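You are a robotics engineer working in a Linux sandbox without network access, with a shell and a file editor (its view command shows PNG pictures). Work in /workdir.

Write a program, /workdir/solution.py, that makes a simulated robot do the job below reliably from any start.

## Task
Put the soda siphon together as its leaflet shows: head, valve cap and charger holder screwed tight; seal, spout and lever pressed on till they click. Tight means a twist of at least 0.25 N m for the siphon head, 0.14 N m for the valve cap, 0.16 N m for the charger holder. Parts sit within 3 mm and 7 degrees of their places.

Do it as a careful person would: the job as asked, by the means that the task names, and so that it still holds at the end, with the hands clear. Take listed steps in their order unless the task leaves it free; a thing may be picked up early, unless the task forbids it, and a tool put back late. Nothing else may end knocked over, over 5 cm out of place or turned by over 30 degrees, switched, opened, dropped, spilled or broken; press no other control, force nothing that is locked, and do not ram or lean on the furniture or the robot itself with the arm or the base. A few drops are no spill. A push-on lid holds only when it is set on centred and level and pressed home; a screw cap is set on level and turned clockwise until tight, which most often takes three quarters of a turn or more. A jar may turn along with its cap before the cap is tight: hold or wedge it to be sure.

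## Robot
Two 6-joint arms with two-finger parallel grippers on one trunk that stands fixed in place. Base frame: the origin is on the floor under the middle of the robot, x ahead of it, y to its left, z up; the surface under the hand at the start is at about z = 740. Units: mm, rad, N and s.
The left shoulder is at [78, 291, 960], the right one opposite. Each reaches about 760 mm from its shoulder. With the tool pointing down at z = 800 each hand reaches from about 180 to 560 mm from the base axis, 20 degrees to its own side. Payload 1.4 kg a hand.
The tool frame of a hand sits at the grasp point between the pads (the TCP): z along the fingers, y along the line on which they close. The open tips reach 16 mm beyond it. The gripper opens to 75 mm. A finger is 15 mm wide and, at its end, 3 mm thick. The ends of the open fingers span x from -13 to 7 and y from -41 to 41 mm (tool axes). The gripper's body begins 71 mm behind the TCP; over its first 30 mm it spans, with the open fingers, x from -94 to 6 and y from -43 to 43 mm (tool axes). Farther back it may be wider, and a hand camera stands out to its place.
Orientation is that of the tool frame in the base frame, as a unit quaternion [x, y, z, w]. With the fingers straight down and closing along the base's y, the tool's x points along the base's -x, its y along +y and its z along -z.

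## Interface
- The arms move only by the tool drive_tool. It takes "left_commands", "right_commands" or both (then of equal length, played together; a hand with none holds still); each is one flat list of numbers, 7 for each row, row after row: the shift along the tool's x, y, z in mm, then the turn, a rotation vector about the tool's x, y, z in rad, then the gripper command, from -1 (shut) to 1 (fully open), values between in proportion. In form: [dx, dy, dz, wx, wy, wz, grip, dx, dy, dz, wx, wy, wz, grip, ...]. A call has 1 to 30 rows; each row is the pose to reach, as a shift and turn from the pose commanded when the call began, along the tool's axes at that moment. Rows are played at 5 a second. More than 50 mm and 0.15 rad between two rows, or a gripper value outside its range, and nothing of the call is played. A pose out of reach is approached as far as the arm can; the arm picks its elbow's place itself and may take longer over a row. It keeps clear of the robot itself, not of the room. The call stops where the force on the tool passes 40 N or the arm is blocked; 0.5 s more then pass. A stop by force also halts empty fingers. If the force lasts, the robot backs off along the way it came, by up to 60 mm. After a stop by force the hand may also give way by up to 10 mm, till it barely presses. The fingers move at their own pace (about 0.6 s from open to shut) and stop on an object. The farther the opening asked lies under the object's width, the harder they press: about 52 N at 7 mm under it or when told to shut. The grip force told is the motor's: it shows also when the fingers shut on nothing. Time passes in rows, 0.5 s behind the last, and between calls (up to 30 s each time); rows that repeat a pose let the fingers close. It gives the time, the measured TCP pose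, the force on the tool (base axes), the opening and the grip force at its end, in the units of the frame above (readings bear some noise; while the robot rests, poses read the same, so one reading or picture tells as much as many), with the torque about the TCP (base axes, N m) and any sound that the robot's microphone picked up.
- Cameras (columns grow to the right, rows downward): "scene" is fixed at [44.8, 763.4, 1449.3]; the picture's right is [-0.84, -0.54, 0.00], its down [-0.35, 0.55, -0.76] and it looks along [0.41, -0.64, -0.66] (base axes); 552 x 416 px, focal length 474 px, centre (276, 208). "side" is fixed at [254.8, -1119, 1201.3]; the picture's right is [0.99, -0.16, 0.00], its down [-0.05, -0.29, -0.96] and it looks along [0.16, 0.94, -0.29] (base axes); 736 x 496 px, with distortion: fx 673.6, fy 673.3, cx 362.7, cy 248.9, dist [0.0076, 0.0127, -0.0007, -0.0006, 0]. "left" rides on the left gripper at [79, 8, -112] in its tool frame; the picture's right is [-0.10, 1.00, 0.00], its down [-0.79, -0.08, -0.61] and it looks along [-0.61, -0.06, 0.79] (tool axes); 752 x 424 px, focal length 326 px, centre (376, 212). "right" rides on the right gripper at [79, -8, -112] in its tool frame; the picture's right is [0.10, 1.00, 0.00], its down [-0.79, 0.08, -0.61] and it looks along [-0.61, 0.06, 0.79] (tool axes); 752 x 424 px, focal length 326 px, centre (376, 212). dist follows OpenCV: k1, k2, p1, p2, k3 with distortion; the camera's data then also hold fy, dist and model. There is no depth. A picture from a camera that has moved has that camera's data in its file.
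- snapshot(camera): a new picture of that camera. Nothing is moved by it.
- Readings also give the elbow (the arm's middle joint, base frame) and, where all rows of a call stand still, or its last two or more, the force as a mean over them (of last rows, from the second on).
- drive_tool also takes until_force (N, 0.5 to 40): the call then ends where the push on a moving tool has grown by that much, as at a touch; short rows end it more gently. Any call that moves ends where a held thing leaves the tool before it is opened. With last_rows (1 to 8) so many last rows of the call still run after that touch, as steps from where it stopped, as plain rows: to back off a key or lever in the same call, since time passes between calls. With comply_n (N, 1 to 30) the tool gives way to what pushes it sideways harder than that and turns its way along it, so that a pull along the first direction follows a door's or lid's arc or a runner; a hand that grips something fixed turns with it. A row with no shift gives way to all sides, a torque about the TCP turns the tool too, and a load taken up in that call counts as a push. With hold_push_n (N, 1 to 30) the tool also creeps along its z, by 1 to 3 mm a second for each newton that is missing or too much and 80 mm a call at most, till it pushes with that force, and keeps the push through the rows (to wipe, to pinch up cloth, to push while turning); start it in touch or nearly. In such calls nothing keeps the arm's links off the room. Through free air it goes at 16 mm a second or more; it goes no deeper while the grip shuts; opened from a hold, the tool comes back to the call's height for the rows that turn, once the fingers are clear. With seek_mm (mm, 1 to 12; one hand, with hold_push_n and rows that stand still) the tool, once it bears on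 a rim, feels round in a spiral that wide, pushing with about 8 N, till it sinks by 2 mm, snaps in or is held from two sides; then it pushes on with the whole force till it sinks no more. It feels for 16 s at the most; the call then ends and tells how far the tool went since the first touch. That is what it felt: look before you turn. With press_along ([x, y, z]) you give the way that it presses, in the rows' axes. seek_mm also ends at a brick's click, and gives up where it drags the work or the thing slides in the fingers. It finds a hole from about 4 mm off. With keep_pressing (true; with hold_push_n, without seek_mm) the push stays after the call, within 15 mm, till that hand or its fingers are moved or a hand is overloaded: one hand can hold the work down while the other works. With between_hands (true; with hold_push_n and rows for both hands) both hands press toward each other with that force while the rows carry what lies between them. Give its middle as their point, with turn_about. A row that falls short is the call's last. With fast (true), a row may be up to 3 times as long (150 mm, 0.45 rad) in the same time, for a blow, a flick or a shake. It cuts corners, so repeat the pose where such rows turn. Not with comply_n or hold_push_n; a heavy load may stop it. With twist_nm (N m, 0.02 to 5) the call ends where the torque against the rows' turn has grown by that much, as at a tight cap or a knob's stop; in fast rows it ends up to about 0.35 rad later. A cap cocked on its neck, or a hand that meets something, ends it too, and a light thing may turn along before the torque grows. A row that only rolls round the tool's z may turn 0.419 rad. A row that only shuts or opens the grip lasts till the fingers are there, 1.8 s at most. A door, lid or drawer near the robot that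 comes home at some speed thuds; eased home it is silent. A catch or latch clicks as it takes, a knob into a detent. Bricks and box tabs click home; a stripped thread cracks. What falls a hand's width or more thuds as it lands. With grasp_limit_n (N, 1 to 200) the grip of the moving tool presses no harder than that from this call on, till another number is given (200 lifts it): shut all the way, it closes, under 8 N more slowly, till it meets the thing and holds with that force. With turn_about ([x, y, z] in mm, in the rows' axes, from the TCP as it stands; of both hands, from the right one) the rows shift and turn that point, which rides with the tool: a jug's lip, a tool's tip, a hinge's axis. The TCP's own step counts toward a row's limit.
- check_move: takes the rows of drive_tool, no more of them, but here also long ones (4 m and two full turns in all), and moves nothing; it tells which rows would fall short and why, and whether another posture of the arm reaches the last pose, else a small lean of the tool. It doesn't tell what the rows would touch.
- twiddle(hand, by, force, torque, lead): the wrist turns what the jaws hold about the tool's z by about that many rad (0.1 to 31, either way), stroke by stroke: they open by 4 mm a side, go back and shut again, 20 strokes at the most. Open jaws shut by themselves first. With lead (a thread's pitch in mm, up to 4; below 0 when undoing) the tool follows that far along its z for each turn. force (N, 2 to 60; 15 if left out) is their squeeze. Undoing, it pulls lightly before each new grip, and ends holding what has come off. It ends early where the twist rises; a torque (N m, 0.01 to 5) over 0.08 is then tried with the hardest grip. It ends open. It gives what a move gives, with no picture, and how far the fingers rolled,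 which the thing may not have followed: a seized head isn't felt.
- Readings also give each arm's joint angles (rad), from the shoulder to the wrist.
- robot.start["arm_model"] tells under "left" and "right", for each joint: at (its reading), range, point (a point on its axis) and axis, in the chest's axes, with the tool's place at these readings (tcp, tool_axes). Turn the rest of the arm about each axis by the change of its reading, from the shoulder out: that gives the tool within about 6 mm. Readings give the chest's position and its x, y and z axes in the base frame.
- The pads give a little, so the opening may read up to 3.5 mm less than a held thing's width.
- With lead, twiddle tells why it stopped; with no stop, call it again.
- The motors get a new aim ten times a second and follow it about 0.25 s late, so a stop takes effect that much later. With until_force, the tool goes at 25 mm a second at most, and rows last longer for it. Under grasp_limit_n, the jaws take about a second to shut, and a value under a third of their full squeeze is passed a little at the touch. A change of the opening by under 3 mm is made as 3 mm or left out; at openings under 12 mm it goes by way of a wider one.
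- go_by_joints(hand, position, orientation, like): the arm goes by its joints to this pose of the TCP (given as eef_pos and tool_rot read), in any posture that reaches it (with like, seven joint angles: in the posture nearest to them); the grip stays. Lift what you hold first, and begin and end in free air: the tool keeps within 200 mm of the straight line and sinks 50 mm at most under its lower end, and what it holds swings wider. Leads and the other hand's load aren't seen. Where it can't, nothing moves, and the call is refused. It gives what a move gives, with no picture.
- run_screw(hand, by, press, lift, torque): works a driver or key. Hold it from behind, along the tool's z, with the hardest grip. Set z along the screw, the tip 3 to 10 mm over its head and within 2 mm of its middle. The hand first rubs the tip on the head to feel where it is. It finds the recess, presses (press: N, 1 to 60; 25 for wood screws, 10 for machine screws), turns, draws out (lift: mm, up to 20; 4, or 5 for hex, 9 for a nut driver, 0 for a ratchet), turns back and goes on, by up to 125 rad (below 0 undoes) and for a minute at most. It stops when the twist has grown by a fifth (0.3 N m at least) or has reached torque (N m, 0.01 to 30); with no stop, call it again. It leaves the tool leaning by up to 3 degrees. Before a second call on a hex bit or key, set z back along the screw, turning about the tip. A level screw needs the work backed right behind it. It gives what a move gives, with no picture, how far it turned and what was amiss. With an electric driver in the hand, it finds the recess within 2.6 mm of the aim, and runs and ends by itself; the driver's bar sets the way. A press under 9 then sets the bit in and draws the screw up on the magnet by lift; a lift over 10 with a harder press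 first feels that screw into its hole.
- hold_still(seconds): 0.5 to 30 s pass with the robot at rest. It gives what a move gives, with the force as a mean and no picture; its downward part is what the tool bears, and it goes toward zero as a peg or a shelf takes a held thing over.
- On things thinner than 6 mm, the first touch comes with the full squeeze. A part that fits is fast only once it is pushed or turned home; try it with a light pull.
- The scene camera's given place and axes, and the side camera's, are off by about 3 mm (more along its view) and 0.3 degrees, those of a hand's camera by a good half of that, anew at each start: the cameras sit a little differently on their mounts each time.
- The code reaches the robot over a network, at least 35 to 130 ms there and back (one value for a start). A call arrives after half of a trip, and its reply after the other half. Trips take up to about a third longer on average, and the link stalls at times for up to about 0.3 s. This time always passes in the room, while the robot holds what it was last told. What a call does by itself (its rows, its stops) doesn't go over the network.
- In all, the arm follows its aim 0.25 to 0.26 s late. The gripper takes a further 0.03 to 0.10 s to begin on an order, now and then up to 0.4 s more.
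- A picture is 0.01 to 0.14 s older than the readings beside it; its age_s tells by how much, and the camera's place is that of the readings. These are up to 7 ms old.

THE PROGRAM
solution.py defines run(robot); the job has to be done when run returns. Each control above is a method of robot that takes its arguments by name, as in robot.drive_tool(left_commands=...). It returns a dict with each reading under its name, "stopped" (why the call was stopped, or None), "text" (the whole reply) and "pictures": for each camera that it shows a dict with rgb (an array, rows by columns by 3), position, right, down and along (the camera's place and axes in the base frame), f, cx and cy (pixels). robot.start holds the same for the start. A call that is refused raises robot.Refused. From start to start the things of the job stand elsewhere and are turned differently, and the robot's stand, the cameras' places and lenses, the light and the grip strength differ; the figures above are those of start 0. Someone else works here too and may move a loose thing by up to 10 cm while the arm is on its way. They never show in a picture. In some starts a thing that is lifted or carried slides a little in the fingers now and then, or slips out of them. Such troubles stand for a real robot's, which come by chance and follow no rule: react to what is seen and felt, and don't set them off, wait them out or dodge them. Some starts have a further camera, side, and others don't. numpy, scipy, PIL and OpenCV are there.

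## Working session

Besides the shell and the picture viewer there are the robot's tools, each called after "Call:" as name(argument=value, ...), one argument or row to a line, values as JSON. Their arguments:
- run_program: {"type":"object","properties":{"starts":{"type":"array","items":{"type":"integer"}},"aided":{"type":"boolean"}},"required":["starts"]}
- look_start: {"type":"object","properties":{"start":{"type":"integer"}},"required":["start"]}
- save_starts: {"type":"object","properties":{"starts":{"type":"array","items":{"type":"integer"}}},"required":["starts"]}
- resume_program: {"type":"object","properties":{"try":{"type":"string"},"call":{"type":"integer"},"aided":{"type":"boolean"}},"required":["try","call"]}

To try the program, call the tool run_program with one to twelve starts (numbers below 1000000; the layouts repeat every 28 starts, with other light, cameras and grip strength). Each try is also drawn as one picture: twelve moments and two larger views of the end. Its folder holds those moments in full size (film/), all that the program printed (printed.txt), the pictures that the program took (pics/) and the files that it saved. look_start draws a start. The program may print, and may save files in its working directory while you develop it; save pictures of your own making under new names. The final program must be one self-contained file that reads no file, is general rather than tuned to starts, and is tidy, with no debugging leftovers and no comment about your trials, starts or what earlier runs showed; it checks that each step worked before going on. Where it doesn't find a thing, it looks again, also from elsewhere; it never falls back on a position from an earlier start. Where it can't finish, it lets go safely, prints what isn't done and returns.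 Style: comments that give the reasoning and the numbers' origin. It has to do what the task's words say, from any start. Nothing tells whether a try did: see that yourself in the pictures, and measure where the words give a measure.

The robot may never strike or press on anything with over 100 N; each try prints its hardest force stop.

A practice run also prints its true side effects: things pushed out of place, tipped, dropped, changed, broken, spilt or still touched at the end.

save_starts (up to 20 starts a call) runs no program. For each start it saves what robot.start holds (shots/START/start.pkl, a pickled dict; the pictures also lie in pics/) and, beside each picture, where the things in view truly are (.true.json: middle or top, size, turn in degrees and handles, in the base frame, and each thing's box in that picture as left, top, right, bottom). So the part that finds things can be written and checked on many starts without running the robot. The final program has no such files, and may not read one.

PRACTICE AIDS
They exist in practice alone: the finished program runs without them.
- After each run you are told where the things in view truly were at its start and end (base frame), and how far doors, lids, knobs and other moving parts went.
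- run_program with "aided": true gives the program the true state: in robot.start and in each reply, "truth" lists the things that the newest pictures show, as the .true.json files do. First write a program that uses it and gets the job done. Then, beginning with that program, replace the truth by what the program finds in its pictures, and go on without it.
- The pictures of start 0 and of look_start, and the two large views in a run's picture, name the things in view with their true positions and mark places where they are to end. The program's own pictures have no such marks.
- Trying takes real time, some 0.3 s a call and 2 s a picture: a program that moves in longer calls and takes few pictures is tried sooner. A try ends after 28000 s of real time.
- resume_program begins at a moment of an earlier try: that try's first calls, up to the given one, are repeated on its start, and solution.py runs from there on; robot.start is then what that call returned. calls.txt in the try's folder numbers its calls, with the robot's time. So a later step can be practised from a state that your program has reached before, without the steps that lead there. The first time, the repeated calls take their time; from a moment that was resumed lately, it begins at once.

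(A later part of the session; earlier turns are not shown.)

```bash
cd /workdir; cat src/f_sight.py
```

```text
# ---------------------------------------------------------------------------
# Finding things on the table and following them
# ---------------------------------------------------------------------------

# The colour that leads to each thing (None: any small patch of edges). Things are sought in this order,
# the unmistakable ones first, so that they are accounted for when the plain ones are sought.
CUES = {"head": GREEN, "collar": BLUE, "gasket": RED, "block": WOOD, "riser": YELLOW, "holder": GREEN,
        "bottle": None, "seal": ORANGE, "cap": BLACK, "lever": BLACK, "piston": BRASS, "sleeve": None,
        "charger": SLATE, "spout": None, "spring": None}
PLAIN = {"bottle", "sleeve", "charger", "spout", "spring"}
CELL = 10
PLACES = np.mgrid[150:801:CELL, -600:601:CELL].transpose(1, 2, 0)  # a grid over the table


def depth_within(mask):
    """How far each of the places lies inside a patch of them."""
    return CELL * (cv2.distanceTransform(np.uint8(mask), cv2.DIST_L2, 5) - 0.5)


def level_frame(name, T):
    """The base's axes at a thing's middle."""
    return pose(apply(T, SHAPES[name].middle))


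def resting_spread(name, T, mm, degrees):
    """The spread of a thing that may have slid and turned on the table. A fallen head may rock as well."""
    rise, tilt = (0.05, 0.05) if abs(T[2, 2]) > 0.99 else (3, 8) if name == "head" else (0.25, 0.5)
    A = adjoint(inv(T) @ level_frame(name, T))
    return A @ np.diag(sigmas((mm, mm, rise), (tilt, tilt, degrees)) ** 2) @ A.T


class Sight(Belief):
    def __init__(self):
        super().__init__()
        self.opening = dict.fromkeys(SIDE, OPEN)
        self.whites = {hand: [] for hand in SIDE}
        self.strayed = set(CUES)  # things that haven't been found yet, or weren't where they should be
        self.support = {}  # how well the pictures bore out each find
        # For each of the places: how far it is from the table's edge, and whether nothing unknown lies on it.
        self.inland, self.vacant = np.full(PLACES.shape[:2], 99, np.float32), None

    def placed(self):
        return [name for name in self.things() if self.root(name) not in self.strayed and name not in self.strayed]

    def bodies(self, *but):
        return ([(SHAPES[name], self.pose(name)) for name in self.placed() if name not in but]
                + [body for hand in SIDE if hand not in but for body in gripper(hand, self.pose(hand), self.opening[hand])])

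    def state(self):
        return {hand: (self.read[hand], self.q[hand], self.opening[hand]) for hand in SIDE}

    def restore(self, state):
        for hand, (T, q, self.opening[hand]) in state.items():
            self.note(hand, T, q)

    def develop(self, hand, data):
        """A picture with the state of the arms it was taken in."""
        picture = Picture(data, self.pose(hand + " eye"))
        picture.hand, picture.state = hand, self.state()
        uv = np.mgrid[4:picture.size[0]:12, 4:picture.size[1]:12].reshape(2, -1).T
        # The table is the bright, nearly grey surface within reach.
        rgb, far = picture.smooth[uv[:, 1], uv[:, 0]], np.linalg.norm(picture.on_plane(uv, TABLE)[:, :2], axis=1)
        grey = rgb[(far < 720) & (rgb.min(axis=1) > 0.7 * rgb.max(axis=1)) & (rgb.max(axis=1) > 100)]
        if len(grey) > 150 or not self.whites[hand]:
            self.whites[hand].append(np.median(grey if len(grey) else rgb, axis=0))
        picture.balance(np.median(self.whites[hand], axis=0))
        return picture

    def recall(self, picture):
        """Goes back to the moment of a picture; gives the name of its camera."""
        self.restore(picture.state)
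        picture.T = self.pose(picture.hand + " eye")
        return picture.hand + " eye"

    def see_fingers(self, picture):
        """Learns how the camera sits on its hand."""
        for side in (-1, 1):
            eye, hand = self.recall(picture), picture.hand
            T = self.pose(hand) @ shift(y=side * self.opening[hand] / 2)
            H = self.relative(hand, eye, T)
            fit = Fit(picture, FINGERTIPS[side], T, H @ self.P @ H.T, [])
            if fit.edges > 0.6:
                self.learn(H, fit.information / 4, fit.pull / 4)

    def unsettle(self, name, share=1.0):
        """Admits that a thing may have moved a little: slid or swung between the pads, or slid on the table."""
        root = self.root(name)
        if root in SIDE:
            self.loosen(name, share * sigmas((1, 0.15, 1), (0.8, 2, 0.8)), self.pose(root) @ shift(z=10))
        else:
            self.loosen(root, share * sigmas((1, 1, 0), (0, 0, 1)), level_frame(root, self.pose(root)))

    def match(self, picture, name, slack=0.0):
        """Fits a thing to a picture, with so many mm more doubt than is known of."""
        T, H = self.pose(name), self.relative(name, self.recall(picture))
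        A = adjoint(pose(SHAPES[name].middle))
        spread = H @ self.P @ H.T + A @ np.diag(sigmas(slack, slack / 3) ** 2) @ A.T
        fit = Fit(picture, SHAPES[name], T, spread, self.bodies(name))
        fit.visible = fit.outline.shown > 0.25 or len(fit.outline) >= 30
        # In the hand's shadow a colour may be lost, and the edges alone have to convince.
        # The spout mirrors the table along its outline, so half of its edges may not show.
        coloured = fit.colour > 0.2 or not fit.tinted or name in PLAIN
        enough = 0.4 if name == "spout" else 0.5 if coloured else 0.68
        fit.good = fit.edges > enough and fit.visible and fit.off @ fit.off < 30
        return fit, H

    def see(self, picture, wanted, others=True):
        """Learns from the things in a picture. Tells of each in view whether it was where it should be.

        Plain things are easily mistaken, so they count only if they are wanted; those get a wider search too.
        """
        seen = {}
        for name in [name for name in CUES if name in self.placed() and (name in wanted or (others and name not in PLAIN))]:
            fit, H = self.match(picture, name)
            if name in wanted and fit.edges < 0.75 and fit.visible:
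                wide, _ = self.match(picture, name, 4.0)
                if wide.good and wide.edges > fit.edges + 0.1:
                    self.loosen(picture.hand, sigmas(3, 0.5))
                    self.unsettle(name, 3)
                    fit, H = self.match(picture, name)
            if fit.good and (name in wanted or self.parent[name] or fit.outline.shown > 0.5):
                self.learn(H, fit.information, fit.pull)
                seen[name] = True
            elif fit.outline.shown > 0.6 and len(fit.outline) >= 16:
                seen[name] = False
        return seen

    def unexplained(self, picture, mask, name, margin=0):
        """A mask at half size, less what lies out of reach, on other things or within a margin of them."""
        v, u = np.nonzero(mask[::2, ::2])
        x, y, _ = picture.on_plane(2 * np.c_[u, v], TABLE + 10).T
        # A tall thing at the end of the arms' reach hides the table some way beyond.
        u, v = (a[(x > 130) & (np.hypot(x - 60, np.abs(y) - 300) < 830) & (np.abs(y) < 720)] for a in (u, v))
        free = np.isinf(cast(self.bodies(name), picture.eye, picture.rays(2 * np.c_[u, v]))[0])
        masks = np.zeros((2, *mask[::2, ::2].shape), np.uint8)
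        masks[free.astype(int), v, u] = 1
        return masks[1] & ~cv2.dilate(masks[0], np.ones((2 * margin + 1,) * 2))

    def patches(self, picture, name):
        """The places of patches of a thing's colour and size on bare table, each with how far off it may be."""
        shape, cue, leads = SHAPES[name], CUES[name], []
        if name == "bottle":  # it mirrors the room, but is large enough to be tried everywhere
            places = PLACES[8::5, ::5].reshape(-1, 2)
            return [(at, 15) for at in places[picture.inside(picture.project(np.insert(places, 2, TABLE + 90, axis=1)))]]
        mask = self.unexplained(picture, picture.colours[cue] if cue else picture.steep, name)
        _, _, boxes, middles = cv2.connectedComponentsWithStats(cv2.dilate(mask, np.ones((2, 2), np.uint8)))
        for (left, top, width, height, area), uv in zip(boxes[1:], 2 * middles[1:] - 1):
            around = picture.bare[max(2 * top - 8, 0):2 * (top + height) + 6, max(2 * left - 8, 0):2 * (left + width) + 6]
            rim = np.r_[around[0], around[-1], around[:, 0], around[:, -1]].mean()
            at = picture.on_plane(uv[None], TABLE + min(shape.middle[2], 15))[0]
            across = 2 * math.hypot(width, height) * np.linalg.norm(at - picture.eye) / picture.focus
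            if area >= 7 and rim > 0.3 and 0.6 * shape.radius < across < 4.5 * shape.radius + 10:
                leads.append((at[:2], 0.35 * shape.radius + 2))
        return leads

    def on_table(self, points, margin):
        return sample(self.inland, ((points[None, :, :2] - PLACES[0, 0]) / CELL)[..., ::-1])[0] > margin

    def clutter(self, picture, name):
        """Like patches, but the 15 places on the table that have the most edges which nothing accounts for."""
        sharp = picture.steep & (cv2.morphologyEx(picture.smooth[..., 1], cv2.MORPH_GRADIENT, np.ones((3, 3))) > 12)
        v, u = np.nonzero(self.unexplained(picture, sharp, name, 3))
        size = np.clip(SHAPES[name].radius, 15, 40)
        points = picture.on_plane(2 * np.c_[np.r_[u, 0], np.r_[v, 0]], TABLE + 5)
        cells, counts = np.unique(np.round(points[self.on_table(points, 15), :2] / size), axis=0, return_counts=True)
        return [(size * at, 0.45 * size) for at in cells[np.argsort(-counts)[:min(np.sum(counts > 4), 15)]]]

    def guesses(self, picture, name, leads, rests):
        """The poses of a thing that one picture suggests."""
        self.recall(picture)
        shape, others = SHAPES[name], self.bodies(name)
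        starts = [(9, self.pose(name), 5)] if self.parent.get(name, name) is None else []  # it may not have moved
        for (at, doubt), rest in itertools.product(leads(picture, name), rests):
            tried = []
            for degrees in bearings(rest, 10 if shape.radius > 60 else 20, name in ROUND):
                T = resting(name, rest, *at, degrees)
                outline = Outline(picture, shape, T, others if shape.radius > 90 else [])
                if len(outline) >= 8 and outline.shown > 0.4:
                    reach = int(2 * doubt * picture.focus / np.linalg.norm(T[:3, 3] - picture.eye))
                    tried.append((sum(agreement(picture, outline, outline.uv, min(reach, 70))).max(), T, doubt))
            starts += sorted(tried, key=lambda entry: -entry[0])[:2 if rest is RESTS[name][0] else 1]
        fits = [Fit(picture, shape, T, resting_spread(name, T, doubt, 7), others)
                for score, T, doubt in sorted(starts, key=lambda entry: -entry[0])[:20] if score > 0.2]
        if rests is TUMBLED:  # these start too far off for one fit
            fits = [Fit(picture, shape, fit.T, resting_spread(name, fit.T, 3, 5), others) for fit in fits]
        fits = [fit for fit in fits if fit.outline.shown > 0.4]
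        return [fit.T for fit in sorted(fits, key=lambda fit: -self.evidence(name, fit))[:2] if self.evidence(name, fit) > 0]

    def evidence(self, name, fit):
        """How much a fit speaks for (above zero) or against a thing being there.

        A true fit finds 65 to 95 % of its edges, one on print or on another thing 50 to 65 %. It also has its
        colour and bare table beside it, though less surely: black and metal shine, and things stand close.
        """
        if len(fit.outline) < 8:
            return 0.0
        crowded = 0 if name == "bottle" else max(0.55 - fit.apart(), 0)
        tint = np.interp(fit.colour, (0, 0.25, 0.45, 1), (-0.4, -0.1, 0, 0.2)) if fit.tinted else 0
        mirrored = 0.08 * (name == "spout" and len(fit.outline) > 150)  # seen close, its outline is the table's colour
        return max(fit.edges - 0.55 - crowded / 2 + tint + mirrored, -0.25) * fit.outline.shown

    def find(self, pictures, names=CUES, near=None):
        """Seeks strayed things in some pictures, or just near a spot in them, and keeps each one's best guess."""
        now = self.state()
        for name in [name for name in names if name in self.strayed and name not in self.parent.values()]:
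            self.support[name], found, first = self.likeliest(name, pictures, near)
            if found is not None:
                self.add(name, None, found, resting_spread(name, found, 12, 4))
                self.strayed.remove(name)
                for picture in sorted(pictures, key=lambda picture: picture is not first):
                    self.see(picture, [name], False)
        self.restore(now)

    def likeliest(self, name, pictures, near):
        """The evidence for the best guess at a thing's pose, that guess or None, and the picture it came from."""
        best, found, first = 0.1, None, None
        taken = cKDTree(np.vstack([apply(T, shape.skin) for shape, T in self.bodies()]))
        # The slower searches are made only for want of a fair find.
        searches = [(self.patches, RESTS[name], 1), (self.clutter, RESTS[name], 0.4), (self.patches, TUMBLED, 0.4)]
        for (leads, rests, enough), source in itertools.product(searches[:2 + (name == "head")], pictures):
            if best > enough:
                break
            for T in self.guesses(source, name, leads, rests):
                middle = apply(T, SHAPES[name].middle)
                if ((found is not None and np.abs(gap(T, found) / sigmas(3, 5)).max() < 1)
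                        or (near is not None and math.dist(near[:2], middle[:2]) > 140)
                        or taken.query(middle)[0] < 8 or not self.on_table(middle[None], 0)):
                    continue
                spread, total = resting_spread(name, T, 3, 3) + self.spread(self.recall(source), None, T), 0
                for picture in pictures:
                    doubt = spread + self.spread(self.recall(picture), None, T)
                    total += self.evidence(name, Fit(picture, SHAPES[name], T, doubt, self.bodies()))
                total *= 1 if usual(name, T) else 0.75
                if total > best:
                    best, found, first = total, T, source
        return best, found, first

    def find_siphon(self, pictures):
        """Finds the bottle with the parts on it up to 10 cm from its last place, turned any way: roughly, then closely."""
        now, last, found = self.state(), self.pose("bottle"), []
        parts = [name for name in self.things() if self.root(name) == "bottle"]
        siphon = Assembly([(SHAPES[name], inv(last) @ self.pose(name)) for name in parts])
        for T in [last, *(pose(aside) @ last for aside in 75 * spins(60)[:, :3, 0])]:
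            for step, doubt in ((45, 25), (15, 6)):
                fits = np.array([[Fit(picture, siphon, start, self.spread(self.recall(picture), None, start)
                                      + resting_spread("bottle", start, doubt, 6), self.bodies()) for picture in pictures]
                                 for start in T @ spins(step if "head" in parts else 360)])
                scores = np.array([[fit.edges * fit.colour * fit.outline.shown for fit in row] for row in fits])
                best = scores.sum(axis=1).argmax()
                T = fits[best, scores[best].argmax()].T
                T = resting("bottle", pose(), *T[:2, 3], heading(T[:3, 0]))
            found.append((scores[best].max(), T))
            if found[-1][0] > 0.25:
                break
        score, T = max(found, key=lambda entry: entry[0])
        if score > 0.15:
            self.add("bottle", None, T, resting_spread("bottle", T, 5, 4))
            self.strayed.remove("bottle")
            for picture in pictures:
                self.see(picture, {"bottle", "head"} & set(parts))
        self.restore(now)

    def rate(self, name, pictures, changes):
        """How many edge points more than a false fit a part has in some pictures, after each of some changes of pose."""
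        scores = []
        for change in changes:
            self.repose(name, change)
            fits = [self.match(picture, name)[0] for picture in pictures]
            scores.append(sum((fit.edges - 0.55) * len(fit.outline) for fit in fits))
            self.repose(name, inv(change))
        return np.array(scores)

    def find_swing(self, name, pictures):
        """Finds which way a part points that may have turned on its seat. A mere fit would be content with its hub."""
        swings = np.arange(-48, 49, 6)
        changes = [turn("z", degrees) for degrees in swings]
        # Seen from the side, all swings look much alike, and their scores differ by 15 by chance.
        self.repose(name, changes[np.argmax(self.rate(name, pictures, changes) - 15 * (swings != 0) - np.abs(swings) / 8)])

    def find_upset(self, name, pictures):
        """Whether the cap is found to be the other way up, or the seal cocked. A mere fit is content with their outlines.

        The right pose scores some 20 more than the wrong one, and 10 is beyond chance.
        """
        pads, middle = heading(inv(self.local[name])[:3, 1]), pose(SHAPES[name].middle)
        turns = [turn("x", 180)] if name == "cap" else [turn("z", a) @ turn("x", 30) @ turn("z", -a)
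                                                        for a in pads + np.arange(0, 360, 45)]
        changes = middle @ [pose(), *turns] @ inv(middle)
        scores = self.rate(name, pictures, changes)
        if upset := scores.max() > max(scores[0], 0) + 10:
            self.repose(name, changes[scores.argmax()])
        return upset

    def find_spring(self, pictures):
        """Whether the spring shows in its tower, or on the tower's rim.

        Seen from above, the empty bore and the rim are black or brassy, with next to no blue in them. The coils
        are grey, and fill 40 % or more of the bore.
        """
        shares = []
        for radii, height in (((3.5, 4.5, 5.3), 61.3), ((8, 9, 10), 62)):
            points, grey = apply(self.pose("head"), np.vstack([r * spins(10)[:, :3, 0] for r in radii]) + height * UP), []
            for picture in pictures:
                self.recall(picture)
                uv, rays = picture.project(points), unit(points - picture.eye)
                free = cast(self.bodies("spring"), picture.eye, rays)[0] > np.linalg.norm(points - picture.eye, axis=1) - 1.5
                red, _, blue = (sample(picture.smooth, uv[None])[0] / picture.white).T
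                grey.extend(((blue > 0.08) & (blue > 0.45 * red))[free & picture.inside(uv) & (rays[:, 2] < -0.42)])
            shares.append(sum(grey) / max(len(grey), 30))
        self.add("spring", "head", shift(z=62), np.diag(sigmas(1, 1) ** 2))
        fit = max((self.match(picture, "spring", 3)[0] for picture in pictures), key=lambda fit: fit.edges * fit.good)
        on_rim = fit.good and fit.edges > 0.68 and not shares[0] > 0.25 > shares[1]
        self.local["spring"] = inv(self.pose("head")) @ fit.T if on_rim else shift(z=47.5)
        return bool(on_rim or shares[0] > 0.25)

    def find_leaflet(self, pictures):
        """Stands the leaflet where the pictures agree best on the print that it bears."""
        now, inks, best = self.state(), [], -np.inf
        for picture in pictures:
            self.recall(picture)
            uv = np.mgrid[0:picture.size[1]:4, 0:picture.size[0]:4][::-1]
            depth, _ = cast(self.bodies("leaflet"), picture.eye, picture.rays(uv.reshape(2, -1).T))
            hidden = cv2.dilate(np.uint8(np.isfinite(depth)).reshape(uv.shape[1:]), np.ones((5, 5)))
            hidden[[0, -1]] = hidden[:, [0, -1]] = 1  # what lies outside a picture has no vote
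            fine, broad = (cv2.GaussianBlur(picture.smooth[..., 1], (0, 0), blur)[::4, ::4] for blur in (3, 8))
            inks.append(np.clip(20 * (broad - fine) / (broad + 30), -1, 1) * (hidden == 0))
        self.restore(now)
        # Each slanting plane is tried as a long strip, in which the sheet is the best run of 28 columns.
        up, along = np.mgrid[0:1:20j, -720:721:15]
        for degrees, far in itertools.product(range(-60, 61, 2), range(450, 900, 8)):
            points = apply(turn("z", degrees), np.dstack([far + 134 * up, along, TABLE + 265 * up]))
            ink = np.array([sample(image, picture.project(points) / 4) for picture, image in zip(pictures, inks)])
            pairs = (ink.sum(axis=0) ** 2 - (ink ** 2).sum(axis=0)) / np.maximum(np.count_nonzero(ink, axis=0), 1)
            votes = np.convolve(pairs.sum(axis=0), np.ones(28), "same") * (np.abs(points[0, :, 1]) < 500)
            if votes.max() > best:
                best, T = votes.max(), turn("z", degrees) @ shift(far, along[0, votes.argmax()] - 7, TABLE)
        self.add("leaflet", None, T, np.zeros((6, 6)))

    def find_table(self, pictures):
        """Takes the table for the hull of the largest pale patch. The floor is red, but for its thin joints."""
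        now, votes = self.state(), np.zeros(PLACES.shape[:2])
        for picture in pictures:
            self.recall(picture)
            uv = picture.project(np.insert(PLACES, 2, TABLE, axis=2))
            free = np.isinf(cast(self.bodies(), picture.eye, picture.rays(uv.reshape(-1, 2)))[0]).reshape(votes.shape)
            votes += (free & picture.inside(uv)) * (sample(picture.pale.astype(np.float32), uv) - 0.5)
        self.restore(now)
        pale, other = (cv2.morphologyEx(np.uint8(mask), cv2.MORPH_OPEN, np.ones((3, 3))) for mask in (votes > 0, votes < 0))
        _, labels, sizes, _ = cv2.connectedComponentsWithStats(pale)
        hull = cv2.convexHull(cv2.findNonZero(np.uint8(labels == 1 + sizes[1:, -1].argmax())))
        table = cv2.fillConvexPoly(np.zeros_like(pale), hull, 1)
        self.inland, self.vacant = depth_within(table), table > other
```

```bash
cd /workdir; cat src/e_pictures.py
```

```text
# ---------------------------------------------------------------------------
# Pictures: colours, and fitting a shape's edges to them
# ---------------------------------------------------------------------------

# Ranges of hue (degrees), saturation and brightness, with the table taken as white of brightness 1.
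# They hold some 90 % of each colour's pixels in ten lightings. Metal and white have no colour to go by.
COLOURS = {
    BLUE: ((208, 232), (0.38, 1), (0.2, 9)), RED: ((-10, 12), (0.45, 1), (0.35, 9)),
    ORANGE: ((14, 34), (0.48, 1), (0.38, 9)), BRASS: ((30, 70), (0.35, 1), (0.15, 1.25)),
    YELLOW: ((38, 62), (0.38, 1), (0.45, 9)), WOOD: ((26, 46), (0.28, 0.7), (0.4, 9)),
    GREEN: ((120, 178), (0.22, 1), (0.12, 9)), BLACK: ((-60, 300), (0, 0.35), (0, 0.58)),
    SLATE: ((180, 240), (0.07, 0.4), (0.3, 1.15)),
}


def sample(image, uv):
    uv = uv.astype(np.float32)
    return cv2.remap(image, uv[..., 0], uv[..., 1], cv2.INTER_LINEAR, borderMode=cv2.BORDER_REPLICATE)


class Picture:
    def __init__(self, data, T):
        self.rgb, self.T = data["rgb"], T
        self.focus, self.centre = data["f"], np.array([data["cx"], data["cy"]]) - 0.5
        self.size = np.array(self.rgb.shape[1::-1])
        self.smooth = cv2.GaussianBlur(self.rgb.astype(np.float32), (0, 0), 0.6)
        # Edge strength (saturating) times the cosine and sine of twice the edge's direction: summed along
        # an outline it is high for the right edges and averages out in clutter. Hue counts more than brightness.
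        grey = self.smooth.mean(axis=2, keepdims=True)
        mixed = grey + 2 * (self.smooth - grey)
        du, dv = cv2.Sobel(mixed, cv2.CV_32F, 1, 0) / 8, cv2.Sobel(mixed, cv2.CV_32F, 0, 1) / 8
        uu, vv, uv = (du * du).mean(axis=2), (dv * dv).mean(axis=2), (du * dv).mean(axis=2)
        weak = (0.025 * (cv2.blur(grey, (7, 7)) + 30)) ** 2
        self.directions = cv2.GaussianBlur(np.dstack([uu - vv, 2 * uv]) / (uu + vv + weak)[..., None], (0, 0), 0.8)
        self.steep = uu + vv > weak
        self.colours, self.white, self.pale, self.bare = {}, None, None, None

    def balance(self, white):
        """Sorts the pixels by colour, given that of the table."""
        self.white = np.float32(white)
        hsv = cv2.cvtColor(self.smooth / self.white, cv2.COLOR_RGB2HSV)
        hsv[..., 0] = (hsv[..., 0] + 60) % 360 - 60
        # In a shadow wider than any part, brightness counts against that of the shaded table.
        hsv[..., 2] /= np.clip(cv2.morphologyEx(hsv[..., 2], cv2.MORPH_CLOSE, np.ones((91, 91))), 0.15, 1)
        for colour, ranges in COLOURS.items():
            self.colours[colour] = cv2.inRange(hsv, *np.array(ranges, float).T.copy()) // 255
        self.pale = (hsv[..., 1] < 0.22) & (hsv[..., 2] > 0.4)
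        self.bare = self.pale & ~self.steep

    @property
    def eye(self):
        return self.T[:3, 3]

    def project(self, points):
        seen = (points - self.eye) @ self.T[:3, :3]
        return self.centre + self.focus * seen[..., :2] / np.maximum(seen[..., 2:], 1)

    def rays(self, uv):
        return unit(np.c_[(uv - self.centre) / self.focus, np.ones(len(uv))]) @ self.T[:3, :3].T

    def inside(self, uv, margin=3):
        return ((uv > margin) & (uv < self.size - 1 - margin)).all(axis=-1)

    def on_plane(self, uv, height):
        """Where pixels meet a level plane; far away if they look above it."""
        rays = self.rays(uv)
        return self.eye + rays * (height - self.eye[2]) / np.minimum(rays[:, 2:], -1e-3)

    def motion(self, T, points):
        """How the pixels of a body's points move with a twist in its frame: points x 2 x 6."""
        to_eye = inv(self.T) @ T
        seen = apply(to_eye, points)
        along = (np.eye(3)[:2] - (seen[:, :2] / seen[:, 2:])[..., None] * UP) @ to_eye[:3, :3]
        along *= self.focus / seen[:, 2:, None]
        return np.concatenate([along, np.cross(points[:, None], along)], axis=2)

    def find_edges(self, uv, normals, reach):
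        """For each point the way along its normal to the likeliest edge within reach, and a weight."""
        steps = np.arange(-reach - 1, reach + 1.01, 0.5)
        line = uv[:, None] + steps[:, None] * normals[:, None]
        profile = sum(sample(self.smooth, line + k * normals[:, None, ::-1] * (-1, 1)) for k in (-1, 0, 1)) / 3
        change = profile[:, 2:] - profile[:, :-2]
        strength = np.sqrt(change.mean(axis=2) ** 2 + 4 * change.var(axis=2)) / (profile.mean(axis=(1, 2))[:, None] + 30)
        before, at, after, steps = strength[:, :-2], strength[:, 1:-1], strength[:, 2:], steps[2:-2]
        score = np.sqrt(at) * np.exp(-(steps / reach) ** 2) * ((at > before) & (at >= after))
        best = np.arange(len(uv)), score.argmax(axis=1)
        way = steps[best[1]] + 0.25 * (before - after)[best] / np.minimum((before - 2 * at + after)[best], -1e-6)
        weight = np.clip((at[best] - 0.012) / 0.04, 0, 1) * (score[best] > 0)
        return np.where(weight > 0, way, 0), weight


class Outline:
    """The edges of a body that a picture should show, with the body's colour to either side of each."""

    def __init__(self, picture, shape, T, others):
        pixel = max(np.linalg.norm(apply(T, shape.middle) - picture.eye), 60) / picture.focus
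        points, tangents = shape.edges(T, picture.eye, 2.5 * pixel)
        world = apply(T, points)
        uv = picture.project(world)
        ahead = picture.project(world + 0.1 * tangents @ T[:3, :3].T) - uv
        normals = unit(ahead[:, ::-1] * (-1, 1) + 1e-12)
        keep = picture.inside(uv) & (np.linalg.norm(ahead, axis=1) > 0.02 / pixel)
        points, uv, normals, far = points[keep], uv[keep], normals[keep], np.linalg.norm(world[keep] - picture.eye, axis=1)
        rays = picture.rays(np.vstack([uv, uv - 1.5 * normals, uv + 1.5 * normals, uv - 4 * normals, uv + 4 * normals]))
        depth, colour = (a.reshape(3, -1) for a in shape.cast(T, picture.eye, rays[:3 * len(uv)]))
        behind, _ = cast(others, picture.eye, rays)
        behind = behind.reshape(5, -1)
        own = depth[0] > far - 0.3
        # Where two solids meet flush there is no edge, and the gripper's creases aren't modelled.
        with np.errstate(invalid="ignore"):
            flush = (colour[1] == colour[2]) & ((np.abs(depth[1] + depth[2] - 2 * far) < 0.4 * pixel) | (colour[1] == ROBOT))
        own &= ~flush & (colour[1:].max(axis=0) > 0)
        keep = own & (behind.min(axis=0) > far - 1.5)
        if (colour == WHITE).any():  # white on a burnt-out table has no edge to show
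            keep &= sum(sample(picture.smooth, (uv + k * normals)[None])[0].max(axis=1) < 247 for k in (-2, 2)) > 0
        self.shown = keep.sum() / max(own.sum(), 1) * len(uv) / max(len(world), 1)
        self.points, self.uv, self.normals = points[keep], uv[keep], normals[keep]
        self.sides = (colour[1:] * (depth[1:] < behind[1:3])).T[keep]
        self.outward = (self.sides[:, 0] > 0) * 1.0 - (self.sides[:, 1] > 0)
        self.weight = np.where(self.sides[:, 0] == self.sides[:, 1], 0.5, 1.0)

    def __len__(self):
        return len(self.points)


def agreement(picture, outline, uv, reach):
    """Edge and colour agreement (each up to 1) of an outline at these pixels, for all shifts within reach."""
    def summed(image, at, weights):
        at = np.round(at).astype(int)
        low, span = at.min(axis=0), 2 * reach + 1
        patch = cv2.warpAffine(image, np.c_[np.eye(2), reach - low], tuple((np.ptp(at, axis=0) + span).tolist()),
                               flags=cv2.INTER_NEAREST).astype(np.float32)
        u, v = (at - low).T
        windows = np.lib.stride_tricks.sliding_window_view(patch, (span, span), axis=(0, 1))[v, u]
        return np.tensordot(weights.astype(np.float32), windows, weights.ndim)

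    (nu, nv), share = outline.normals.T, outline.weight / outline.weight.sum()
    edges = summed(picture.directions, uv, np.c_[nu * nu - nv * nv, 2 * nu * nv] * share[:, None])
    colours = np.zeros_like(edges)
    beside = uv[:, None] + outline.normals[:, None] * np.array([-1.5, 1.5])[:, None]
    for colour in set(outline.sides.ravel()) & set(picture.colours):
        within = outline.sides == colour
        without = ~within & within[:, ::-1]
        weights = (within - without * within.sum() / max(without.sum(), 1)) / np.count_nonzero(outline.sides)
        colours += summed(picture.colours[colour], (beside + without[..., None] * (beside - uv[:, None]))[within | without],
                          weights[within | without])
    return edges, colours


class Fit:
    """The pose near T at which a shape best matches a picture, given the spread of its twist against the camera."""

    def __init__(self, picture, shape, T, spread, others):
        self.picture, self.shape, self.start, self.others = picture, shape, T, others
        values, vectors = np.linalg.eigh(spread)
        self.root = vectors * np.sqrt(np.maximum(values, 1e-12))
        self.T, self.off, self.edges, self.colour = T, np.zeros(6), 0.0, 0.0
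        self.tinted = all(solid.colour in COLOURS for solid in shape.solids)
        self.outline = Outline(picture, shape, T, others)
        if len(self.outline) >= 8:
            self.search()
            self.refine()

    def at(self, off):
        """The pose for an offset told in sigmas."""
        return moved(self.start, self.root @ off)

    def search(self):
        """Tries all likely shifts in the picture, for a few of the likely turns and sizes."""
        motion = self.picture.motion(self.start, self.outline.points) @ self.root
        slide = motion.mean(axis=0)
        _, sizes, ways = np.linalg.svd(slide)
        reach = int(min(3 * sizes[0] + 1, 70))
        _, bends, modes = np.linalg.svd((motion @ ways[2:].T).reshape(-1, 4) / math.sqrt(len(motion)), full_matrices=False)
        counts = np.minimum((bends[:2] * 1.2).astype(int), (6, 2))
        to_off = slide.T @ np.linalg.inv(slide @ slide.T + 0.1 * np.eye(2))
        offs = np.dstack(np.mgrid[-reach:reach + 1, -reach:reach + 1][::-1]) @ to_off.T
        best = -np.inf
        for steps in np.ndindex(*(2 * counts + 1)):
            bend = (steps - counts) / (counts + 0.5) * 2.7 @ modes[:2] @ ways[2:]
            uv = self.picture.project(apply(self.at(bend), self.outline.points))
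            score = sum(agreement(self.picture, self.outline, uv, reach)) - 0.012 * ((offs + bend) ** 2).sum(axis=2)
            if score.max() > best:
                best, self.off = score.max(), bend + offs[np.unravel_index(score.argmax(), score.shape)]

    def refine(self):
        """Robust least squares on the edges nearby. Leaves the measurement as information and pull."""
        picture, nuisance = self.picture, np.zeros(4)
        for step, reach in enumerate((3.5, 3, 2.5, 2, 1.5, 1.5)):
            self.T = self.at(self.off)
            if step in (0, 3):
                self.outline = outline = Outline(picture, self.shape, self.T, self.others)
                if len(outline) < 8:
                    return
            # Blur and light widen an outline by some 0.25 px and shift it by some 0.1 px, all its points alike.
            # The shape's size is known only to 0.6 mm, so it tells little about the distance.
            grown = ((outline.uv - outline.uv.mean(axis=0)) * outline.normals).sum(axis=1) / self.shape.radius
            extra = np.c_[0.25 * outline.outward, 0.1 * outline.normals, 0.6 * grown]
            uv = picture.project(apply(self.T, outline.points)) + outline.normals * (extra @ nuisance)[:, None]
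            way, found = picture.find_edges(uv, outline.normals, reach)
            # Neighbouring points err alike, so an outline counts as 40 points of 0.3 px at the most.
            weight = outline.weight * found / (1 + (2.5 * way / reach) ** 2) ** 2 * min(1, 40 / len(uv)) / 0.3 ** 2
            J = np.c_[(picture.motion(self.T, outline.points) * outline.normals[..., None]).sum(axis=1), extra]
            A = J.T @ (J * weight[:, None])
            b = J.T @ (weight * way) + A @ np.r_[self.root @ self.off, nuisance]
            out = A[:6, 6:] @ np.linalg.inv(A[6:, 6:] + np.eye(4))
            self.information, self.pull = A[:6, :6] - out @ A[6:, :6], b[:6] - out @ b[6:]
            self.off = np.linalg.solve(self.root.T @ self.information @ self.root + np.eye(6), self.root.T @ self.pull)
            nuisance = np.linalg.solve(A[6:, 6:] + np.eye(4), b[6:] - A[6:, :6] @ self.root @ self.off)
        self.T = self.at(self.off)
        self.edges = np.average(found * (np.abs(way) < 0.9), weights=outline.weight)
        self.colour = float(agreement(picture, outline, uv, 0)[1][0, 0])

    def apart(self):
        """The share of bare table just outside the outline."""
        outline = self.outline
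        around = (outline.uv + 4 * outline.normals * outline.outward[:, None])[outline.outward != 0]
        around = around[np.isinf(self.shape.cast(self.T, self.picture.eye, self.picture.rays(around))[0])]
        u, v = np.clip(around, 0, self.picture.size - 1).astype(int).T
        return self.picture.bare[v, u].sum() / max(len(u), 1)
```

```bash
cd /workdir; sed -n 1,260p src/i_skills.py
```

```text
# ---------------------------------------------------------------------------
# Looking, picking up and setting down
# ---------------------------------------------------------------------------

# These six views of each hand cover the table in reach, and their turns show the wrist's errors.
SURVEY = [(290, 190, 1010, 0, -2), (380, 220, 1030, 0, 14), (470, 220, 1050, 0, 30), (400, 90, 1000, 80, 0),
          (430, 330, 1000, -80, 0), (330, 300, 995, 90, -12)]
SQUEEZE = {"riser": 20, "gasket": 10, "seal": 4, "spring": 10}  # N; thin plastic, rubber and the spring would give


class Hands(Planner):
    def __init__(self, robot):
        super().__init__(robot)
        self.held = dict.fromkeys(SIDE)  # the Hold that each hand grips
        self.as_picked = None  # how the last thing lay in the hand when it had just been lifted
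        self.set_on = set()  # parts that were last let go on their seats
        self.presumed = set()  # those of them that weren't seen there, but nowhere else either
        self.seated = set()  # those of them that were checked to sit as they should

    def load(self, hand):
        return next((name for name in self.things() if self.parent[name] == hand), None)

    def look(self, hands, *wanted):
        """Takes pictures and learns from all in them. Tells which things were seen in place and which missed."""
        pictures, seen = [self.snap(hand) for hand in hands], {}
        on_head = [name for name in wanted if self.parent[name] == "head"]
        for name in wanted:
            self.verify(name, pictures)
        for name in set(on_head) - SPINS:
            if min(self.grip.values()) > 0:  # shut fingers hold it still, and would pass for its edges
                self.loosen(name, sigmas(0.1, (1.5, 1.5, 3)))
                self.find_swing(name, pictures)
        # A fit of the spring in its tower would take the tower's edges for its own.
        sunk = {"spring"} & {name for name in on_head if self.height(name) < 9}
        for picture in pictures:
            for name, there in self.see(picture, set(wanted) - sunk).items():
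                seen[name] = there or seen.get(name, False)
        if sunk or ("spring" in on_head and not seen.get("spring")):
            seen["spring"] = self.find_spring(pictures)
        return seen

    def verify(self, name, pictures):
        """Makes sure that the cap is the right way up till it is on, and the seal level from its pick to its click."""
        doubtful = {"cap": self.parent[name] != "head", "seal": self.parent[name] and not self.clicked}
        if doubtful.get(name) and self.find_upset(name, pictures):
            self.seated.discard(name)
            raise Trouble(f"the {name} lies otherwise than it seemed to")

    def miss(self, name):
        self.strayed.add(name)
        return Trouble(f"the {name} isn't where it was")

    def need(self, *names):
        if lost := self.strayed.intersection(names):
            raise Lost(f"the {lost.pop()} has yet to be found")

    def park(self, hand):
        goal = aimed(hand, *PARKED)
        if np.linalg.norm(gap(self.pose(hand), goal)[:3]) > 30:
            self.travel(hand, goal)

    def survey(self):
        """Pictures of the whole table. Every survey after the first takes them from a little elsewhere."""
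        pictures, aside = [], np.array([40, 60, 15, 25, 5]) * bool(self.support)
        for hand in SIDE:
            self.park(hand)
        for hand in [hand for hand in SIDE if not self.held[hand]]:
            for view in SURVEY:
                goal = aimed(hand, *(view + aside * self.chance.uniform(-1, 1, 5)))
                q = self.posture(hand, goal)
                if leeway(q) > 0 and Room(self, hand).clearance(goal, q, OPEN, True) > 20:
                    self.travel(hand, goal, OPEN)
                    pictures.append(self.snap(hand))
                    self.see_fingers(pictures[-1])
                    self.see(pictures[-1], [])
            self.park(hand)
        return pictures

    def close_views(self, hand, spot, radius):
        """Goes on to each of two views of a spot that lie at a wide angle."""
        across = []
        self.park(OTHER[hand])
        for _ in range(2):
            if self.view(hand, spot, radius, across):
                yield
                across = [spot - self.pose(hand + " eye")[:3, 3]]

    def free_hand(self, spot):
        hand = "left" if spot[1] > 0 else "right"
        return OTHER[hand] if self.held[hand] else hand

    def inspect(self, name):
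        """Seeks a thing in close pictures of where it was thought to be. Its neighbours may have strayed with it."""
        self.strayed.add(name)
        spot, pictures, seen = apply(self.pose(name), SHAPES[name].middle), [], []
        hand, stack = self.free_hand(spot), name in self.parent.values()
        near = [other for other in self.placed() if other in SEATS and not self.parent[other]
                and math.dist(spot, apply(self.pose(other), SHAPES[other].middle)) < 150]
        for _ in self.close_views(hand, spot + 40 * stack * UP, SHAPES[name].radius):
            pictures.append(self.snap(hand))
            seen.append(self.see(pictures[-1], near))
        if pictures and stack:
            self.find_siphon(pictures)
        elif pictures:
            self.find(pictures, [name], spot)
        self.strayed.update(other for other in near if {each.get(other) for each in seen} - {None} == {False})

    def seek(self, name):
        """Looks for a thing where it last was, then all over the table. What shows but faintly gets a close look."""
        if name in self.parent:
            self.inspect(name)
        if name in self.strayed and name not in self.parent.values():
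            self.find(self.survey(), [name])
            if name not in self.strayed and self.support[name] < 0.6:
                self.inspect(name)
        if name in self.strayed:
            if name not in self.set_on:
                raise Lost(f"the {name} is nowhere to be seen")
            self.expect(name, 1)
            self.strayed.remove(name)
            self.presumed.add(name)

    def expect(self, name, doubt):
        """Takes a part to be on its seat, for want of better knowledge."""
        seat = SEATS[name]
        spread = sigmas((1, 1, 1 + seat.loose / 2), 2) * doubt
        self.add(name, seat.parent, seat.T @ shift(z=seat.loose / 2), np.diag(spread ** 2))
        self.set_on.add(name)

    def lose(self, name):
        """Notes that a part has left the fingers: into its seat if it was over that, else somewhere on the table."""
        self.held[self.parent[name]] = None
        if self.over_seat(name):
            self.expect(name, 2.5)
        else:
            T = resting(name, RESTS[name][0], *self.pose(name)[:2, 3], 0)
            self.add(name, None, T, resting_spread(name, T, 5, 5))
            self.strayed.add(name)

    def begin(self):
        """Finds all things on the table."""
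        for hand in SIDE:
            x, y, z = self.read[hand][:3, 3]
            if z < 985 and self.floor > TABLE:
                self.slide(hand, pose((min(x, 400), y, 990), self.read[hand]))
        if self.floor > TABLE:
            pictures = self.survey()
            # The boldest things set the cameras right. The leaflet comes next, as its print may pass for a small part.
            self.find(pictures, list(CUES)[:7])
            if "bottle" in self.strayed:
                raise Lost("the bottle is nowhere to be seen")
            self.find_leaflet(pictures)
            self.find_table(pictures)
            self.find(pictures)
            self.floor = TABLE
        for name in SEATS:
            if name in self.strayed or self.support[name] < 0.5 or not usual(name, self.pose(name)):
                self.seek(name)
                self.support[name] = 1

    def close_in(self, name, hand, T, opening, stops):
        """Brings a hand to the pose T on a thing, looking anew when it is so many mm from there."""
        anchors = {name} | ({"head"} if self.parent[name] == "head" else set())
        for back in stops:
            self.slide(hand, self.pose(name) @ T @ shift(z=-back))
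            self.unsettle(name, 1 + back / 12)
            seen = self.look([hand], *anchors)
            if {seen[anchor] for anchor in anchors if anchor in seen} == {False}:
                raise self.miss(self.root(name))
            if self.grip[hand] != opening:
                self.fingers(hand, opening)
        goal = self.pose(name) @ T
        self.slide(hand, goal, 8)
        if self.settle(hand, goal, 0.8) > 3 + self.setbacks:
            self.withdraw(hand, 18)
            self.strayed.add(self.root(name))
            raise Trouble(f"something is in the way at the {name}")

    def squeeze(self, name, hand, width, force):
        self.fingers(hand, 0, grasp_limit_n=force)
        if not self.grips(hand, width):
            raise self.miss(self.root(name))

    def grips(self, hand, width):
        """Whether the fingers have stopped on something so wide. The pads give by up to 3.5 mm."""
        return max(width - 5, 0.6) < self.opening[hand] < width + 3

    def pick(self, name, grasp):
        hand, lift, base = grasp.hand, 25, self.parent[name]
        if base:
            lift = max(SEATS[name].entry + HOVER - self.height(name), 5)
        self.park(OTHER[hand])
        self.presumed.discard(name)
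        near = self.pose(name) @ grasp.T @ shift(z=-BACK)
        roomy = Room(self, hand).clearance(near, self.posture(hand, near), OPEN) > 8
        self.travel(hand, near, OPEN if roomy else grasp.opening)
        self.close_in(name, hand, grasp.T, grasp.opening, (BACK, 18))
        self.squeeze(name, hand, grasp.hold.width, SQUEEZE.get(name, 200))
        # The pads centre the part between them and set its sides along them.
        pads = pose(apply(self.pose(name), grasp.hold.frame[:3, 3]), self.pose(hand))
        T, off = inv(pads) @ self.pose(name), apply(inv(self.pose(hand)), pads[:3, 3])[1]
        axis, spread = (T @ grasp.hold.frame)[:3, 2], sigmas((0.5, 0.2, 0.5), (0.5, 1.5, 0.5))
        if abs(axis[1]) > 0.14:
            T, spread = pose(R=swing(axis, axis * (1, 0, 1))) @ T, 4 * spread
        self.hang(name, hand, pads @ shift(y=-off) @ T, pads, (1, 0, 1, 1, 1, 1), spread)
        self.held[hand], self.as_picked = grasp.hold, self.local[name]
        self.set_on.discard(name)
        if base and angle((T := self.pose(name))[:3, 2], UP) < 20:  # it would jam if it were drawn out leaning
            self.slide(hand, pose(T[:3, 3], swing(T[:3, 2], UP) @ T[:3, :3]) @ inv(self.local[name]), 4)
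        goal = shift(z=lift) @ self.pose(hand)
        self.slide(hand, goal, 8)
        self.settle(hand, goal, 6)  # a load makes the wrist sag
        self.look([hand], name)
        self.as_picked = self.local[name]

    def aim(self, kind, name, T):
        """The pose, spun as suits the arm, in which to leave a held part at a station; None if there is none."""
        hand, grasp = self.parent[name], inv(self.local[name])
        free = name in ROUND or (name in SPINS and T[2, 2] > 0.99)
        family = Family(self.held[hand], 0, spins(10 if free else 360) @ grasp)
        station = kind(self, {hand: Room(self, hand, OTHER[hand])}, name, T, [family], 0.2)
        station.costs[hand] += np.abs(self.posture(hand, T @ family.poses) - self.q[hand]).max(axis=1) / 5
        _, best = station.best(hand, 0)
        return None if best is None else T @ best @ inv(grasp)

    def let_go(self, name, parent, T, spread, play):
        hand = self.parent[name]
        self.fingers(hand, self.held[hand].width + 2 * play)
        self.add(name, parent, inv(self.pose(parent)) @ T, spread)
        self.held[hand] = None

    def set_down(self, name, T=None):
        """Puts a held thing on the table: at a pose if that can be done, else wherever it can."""
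        # Where the fingers reach below it, it has to be let go a little above the table.
        anywhere = (shift(z=lift) @ resting(name, rest, *spot, degrees) for lift in (0, 3, 8, 18)
                    for rest in RESTS[name] for spot in itertools.islice(self.free_spots(name), 5)
                    for degrees in bearings(rest, 30, name in SPINS))
        aims = (self.aim(OnTable, name, T) for T in itertools.chain([] if T is None else [T], anywhere))
        hand, T = self.parent[name], next((T for T in aims if T is not None), None)
        if T is None:
            raise Trouble(f"the {name} can't be set down")
        self.park(OTHER[hand])
        above = shift(z=25) @ T @ inv(self.local[name])
        ways = (self.low_way(hand, above, shun) for shun in (1, 0.25, 0) if name == "bottle")
        if poses := next(filter(None, ways), None):
            self.thread(hand, poses, 22)
        else:
            self.travel(hand, above)
        self.unsettle(name)
        self.look([hand], name)
        self.slide(hand, shift(z=4) @ T @ inv(self.local[name]), 8)
        self.step(hand, (lowest(name, T) - 1 - lowest(name, self.pose(name))) * UP, 1.5)
        off = gap(T, self.pose(name))[:3]
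        if np.linalg.norm(off) > 15 or lowest(name, self.pose(name)) > lowest(name, T) + 7:
            self.vacant &= np.linalg.norm(PLACES - T[:2, 3], axis=2) > 30
            self.step(hand, 30 * UP)
            raise Trouble(f"the {name} doesn't come down on the table")
        T = shift(*off[:2], TABLE - lowest(name, T)) @ T
```

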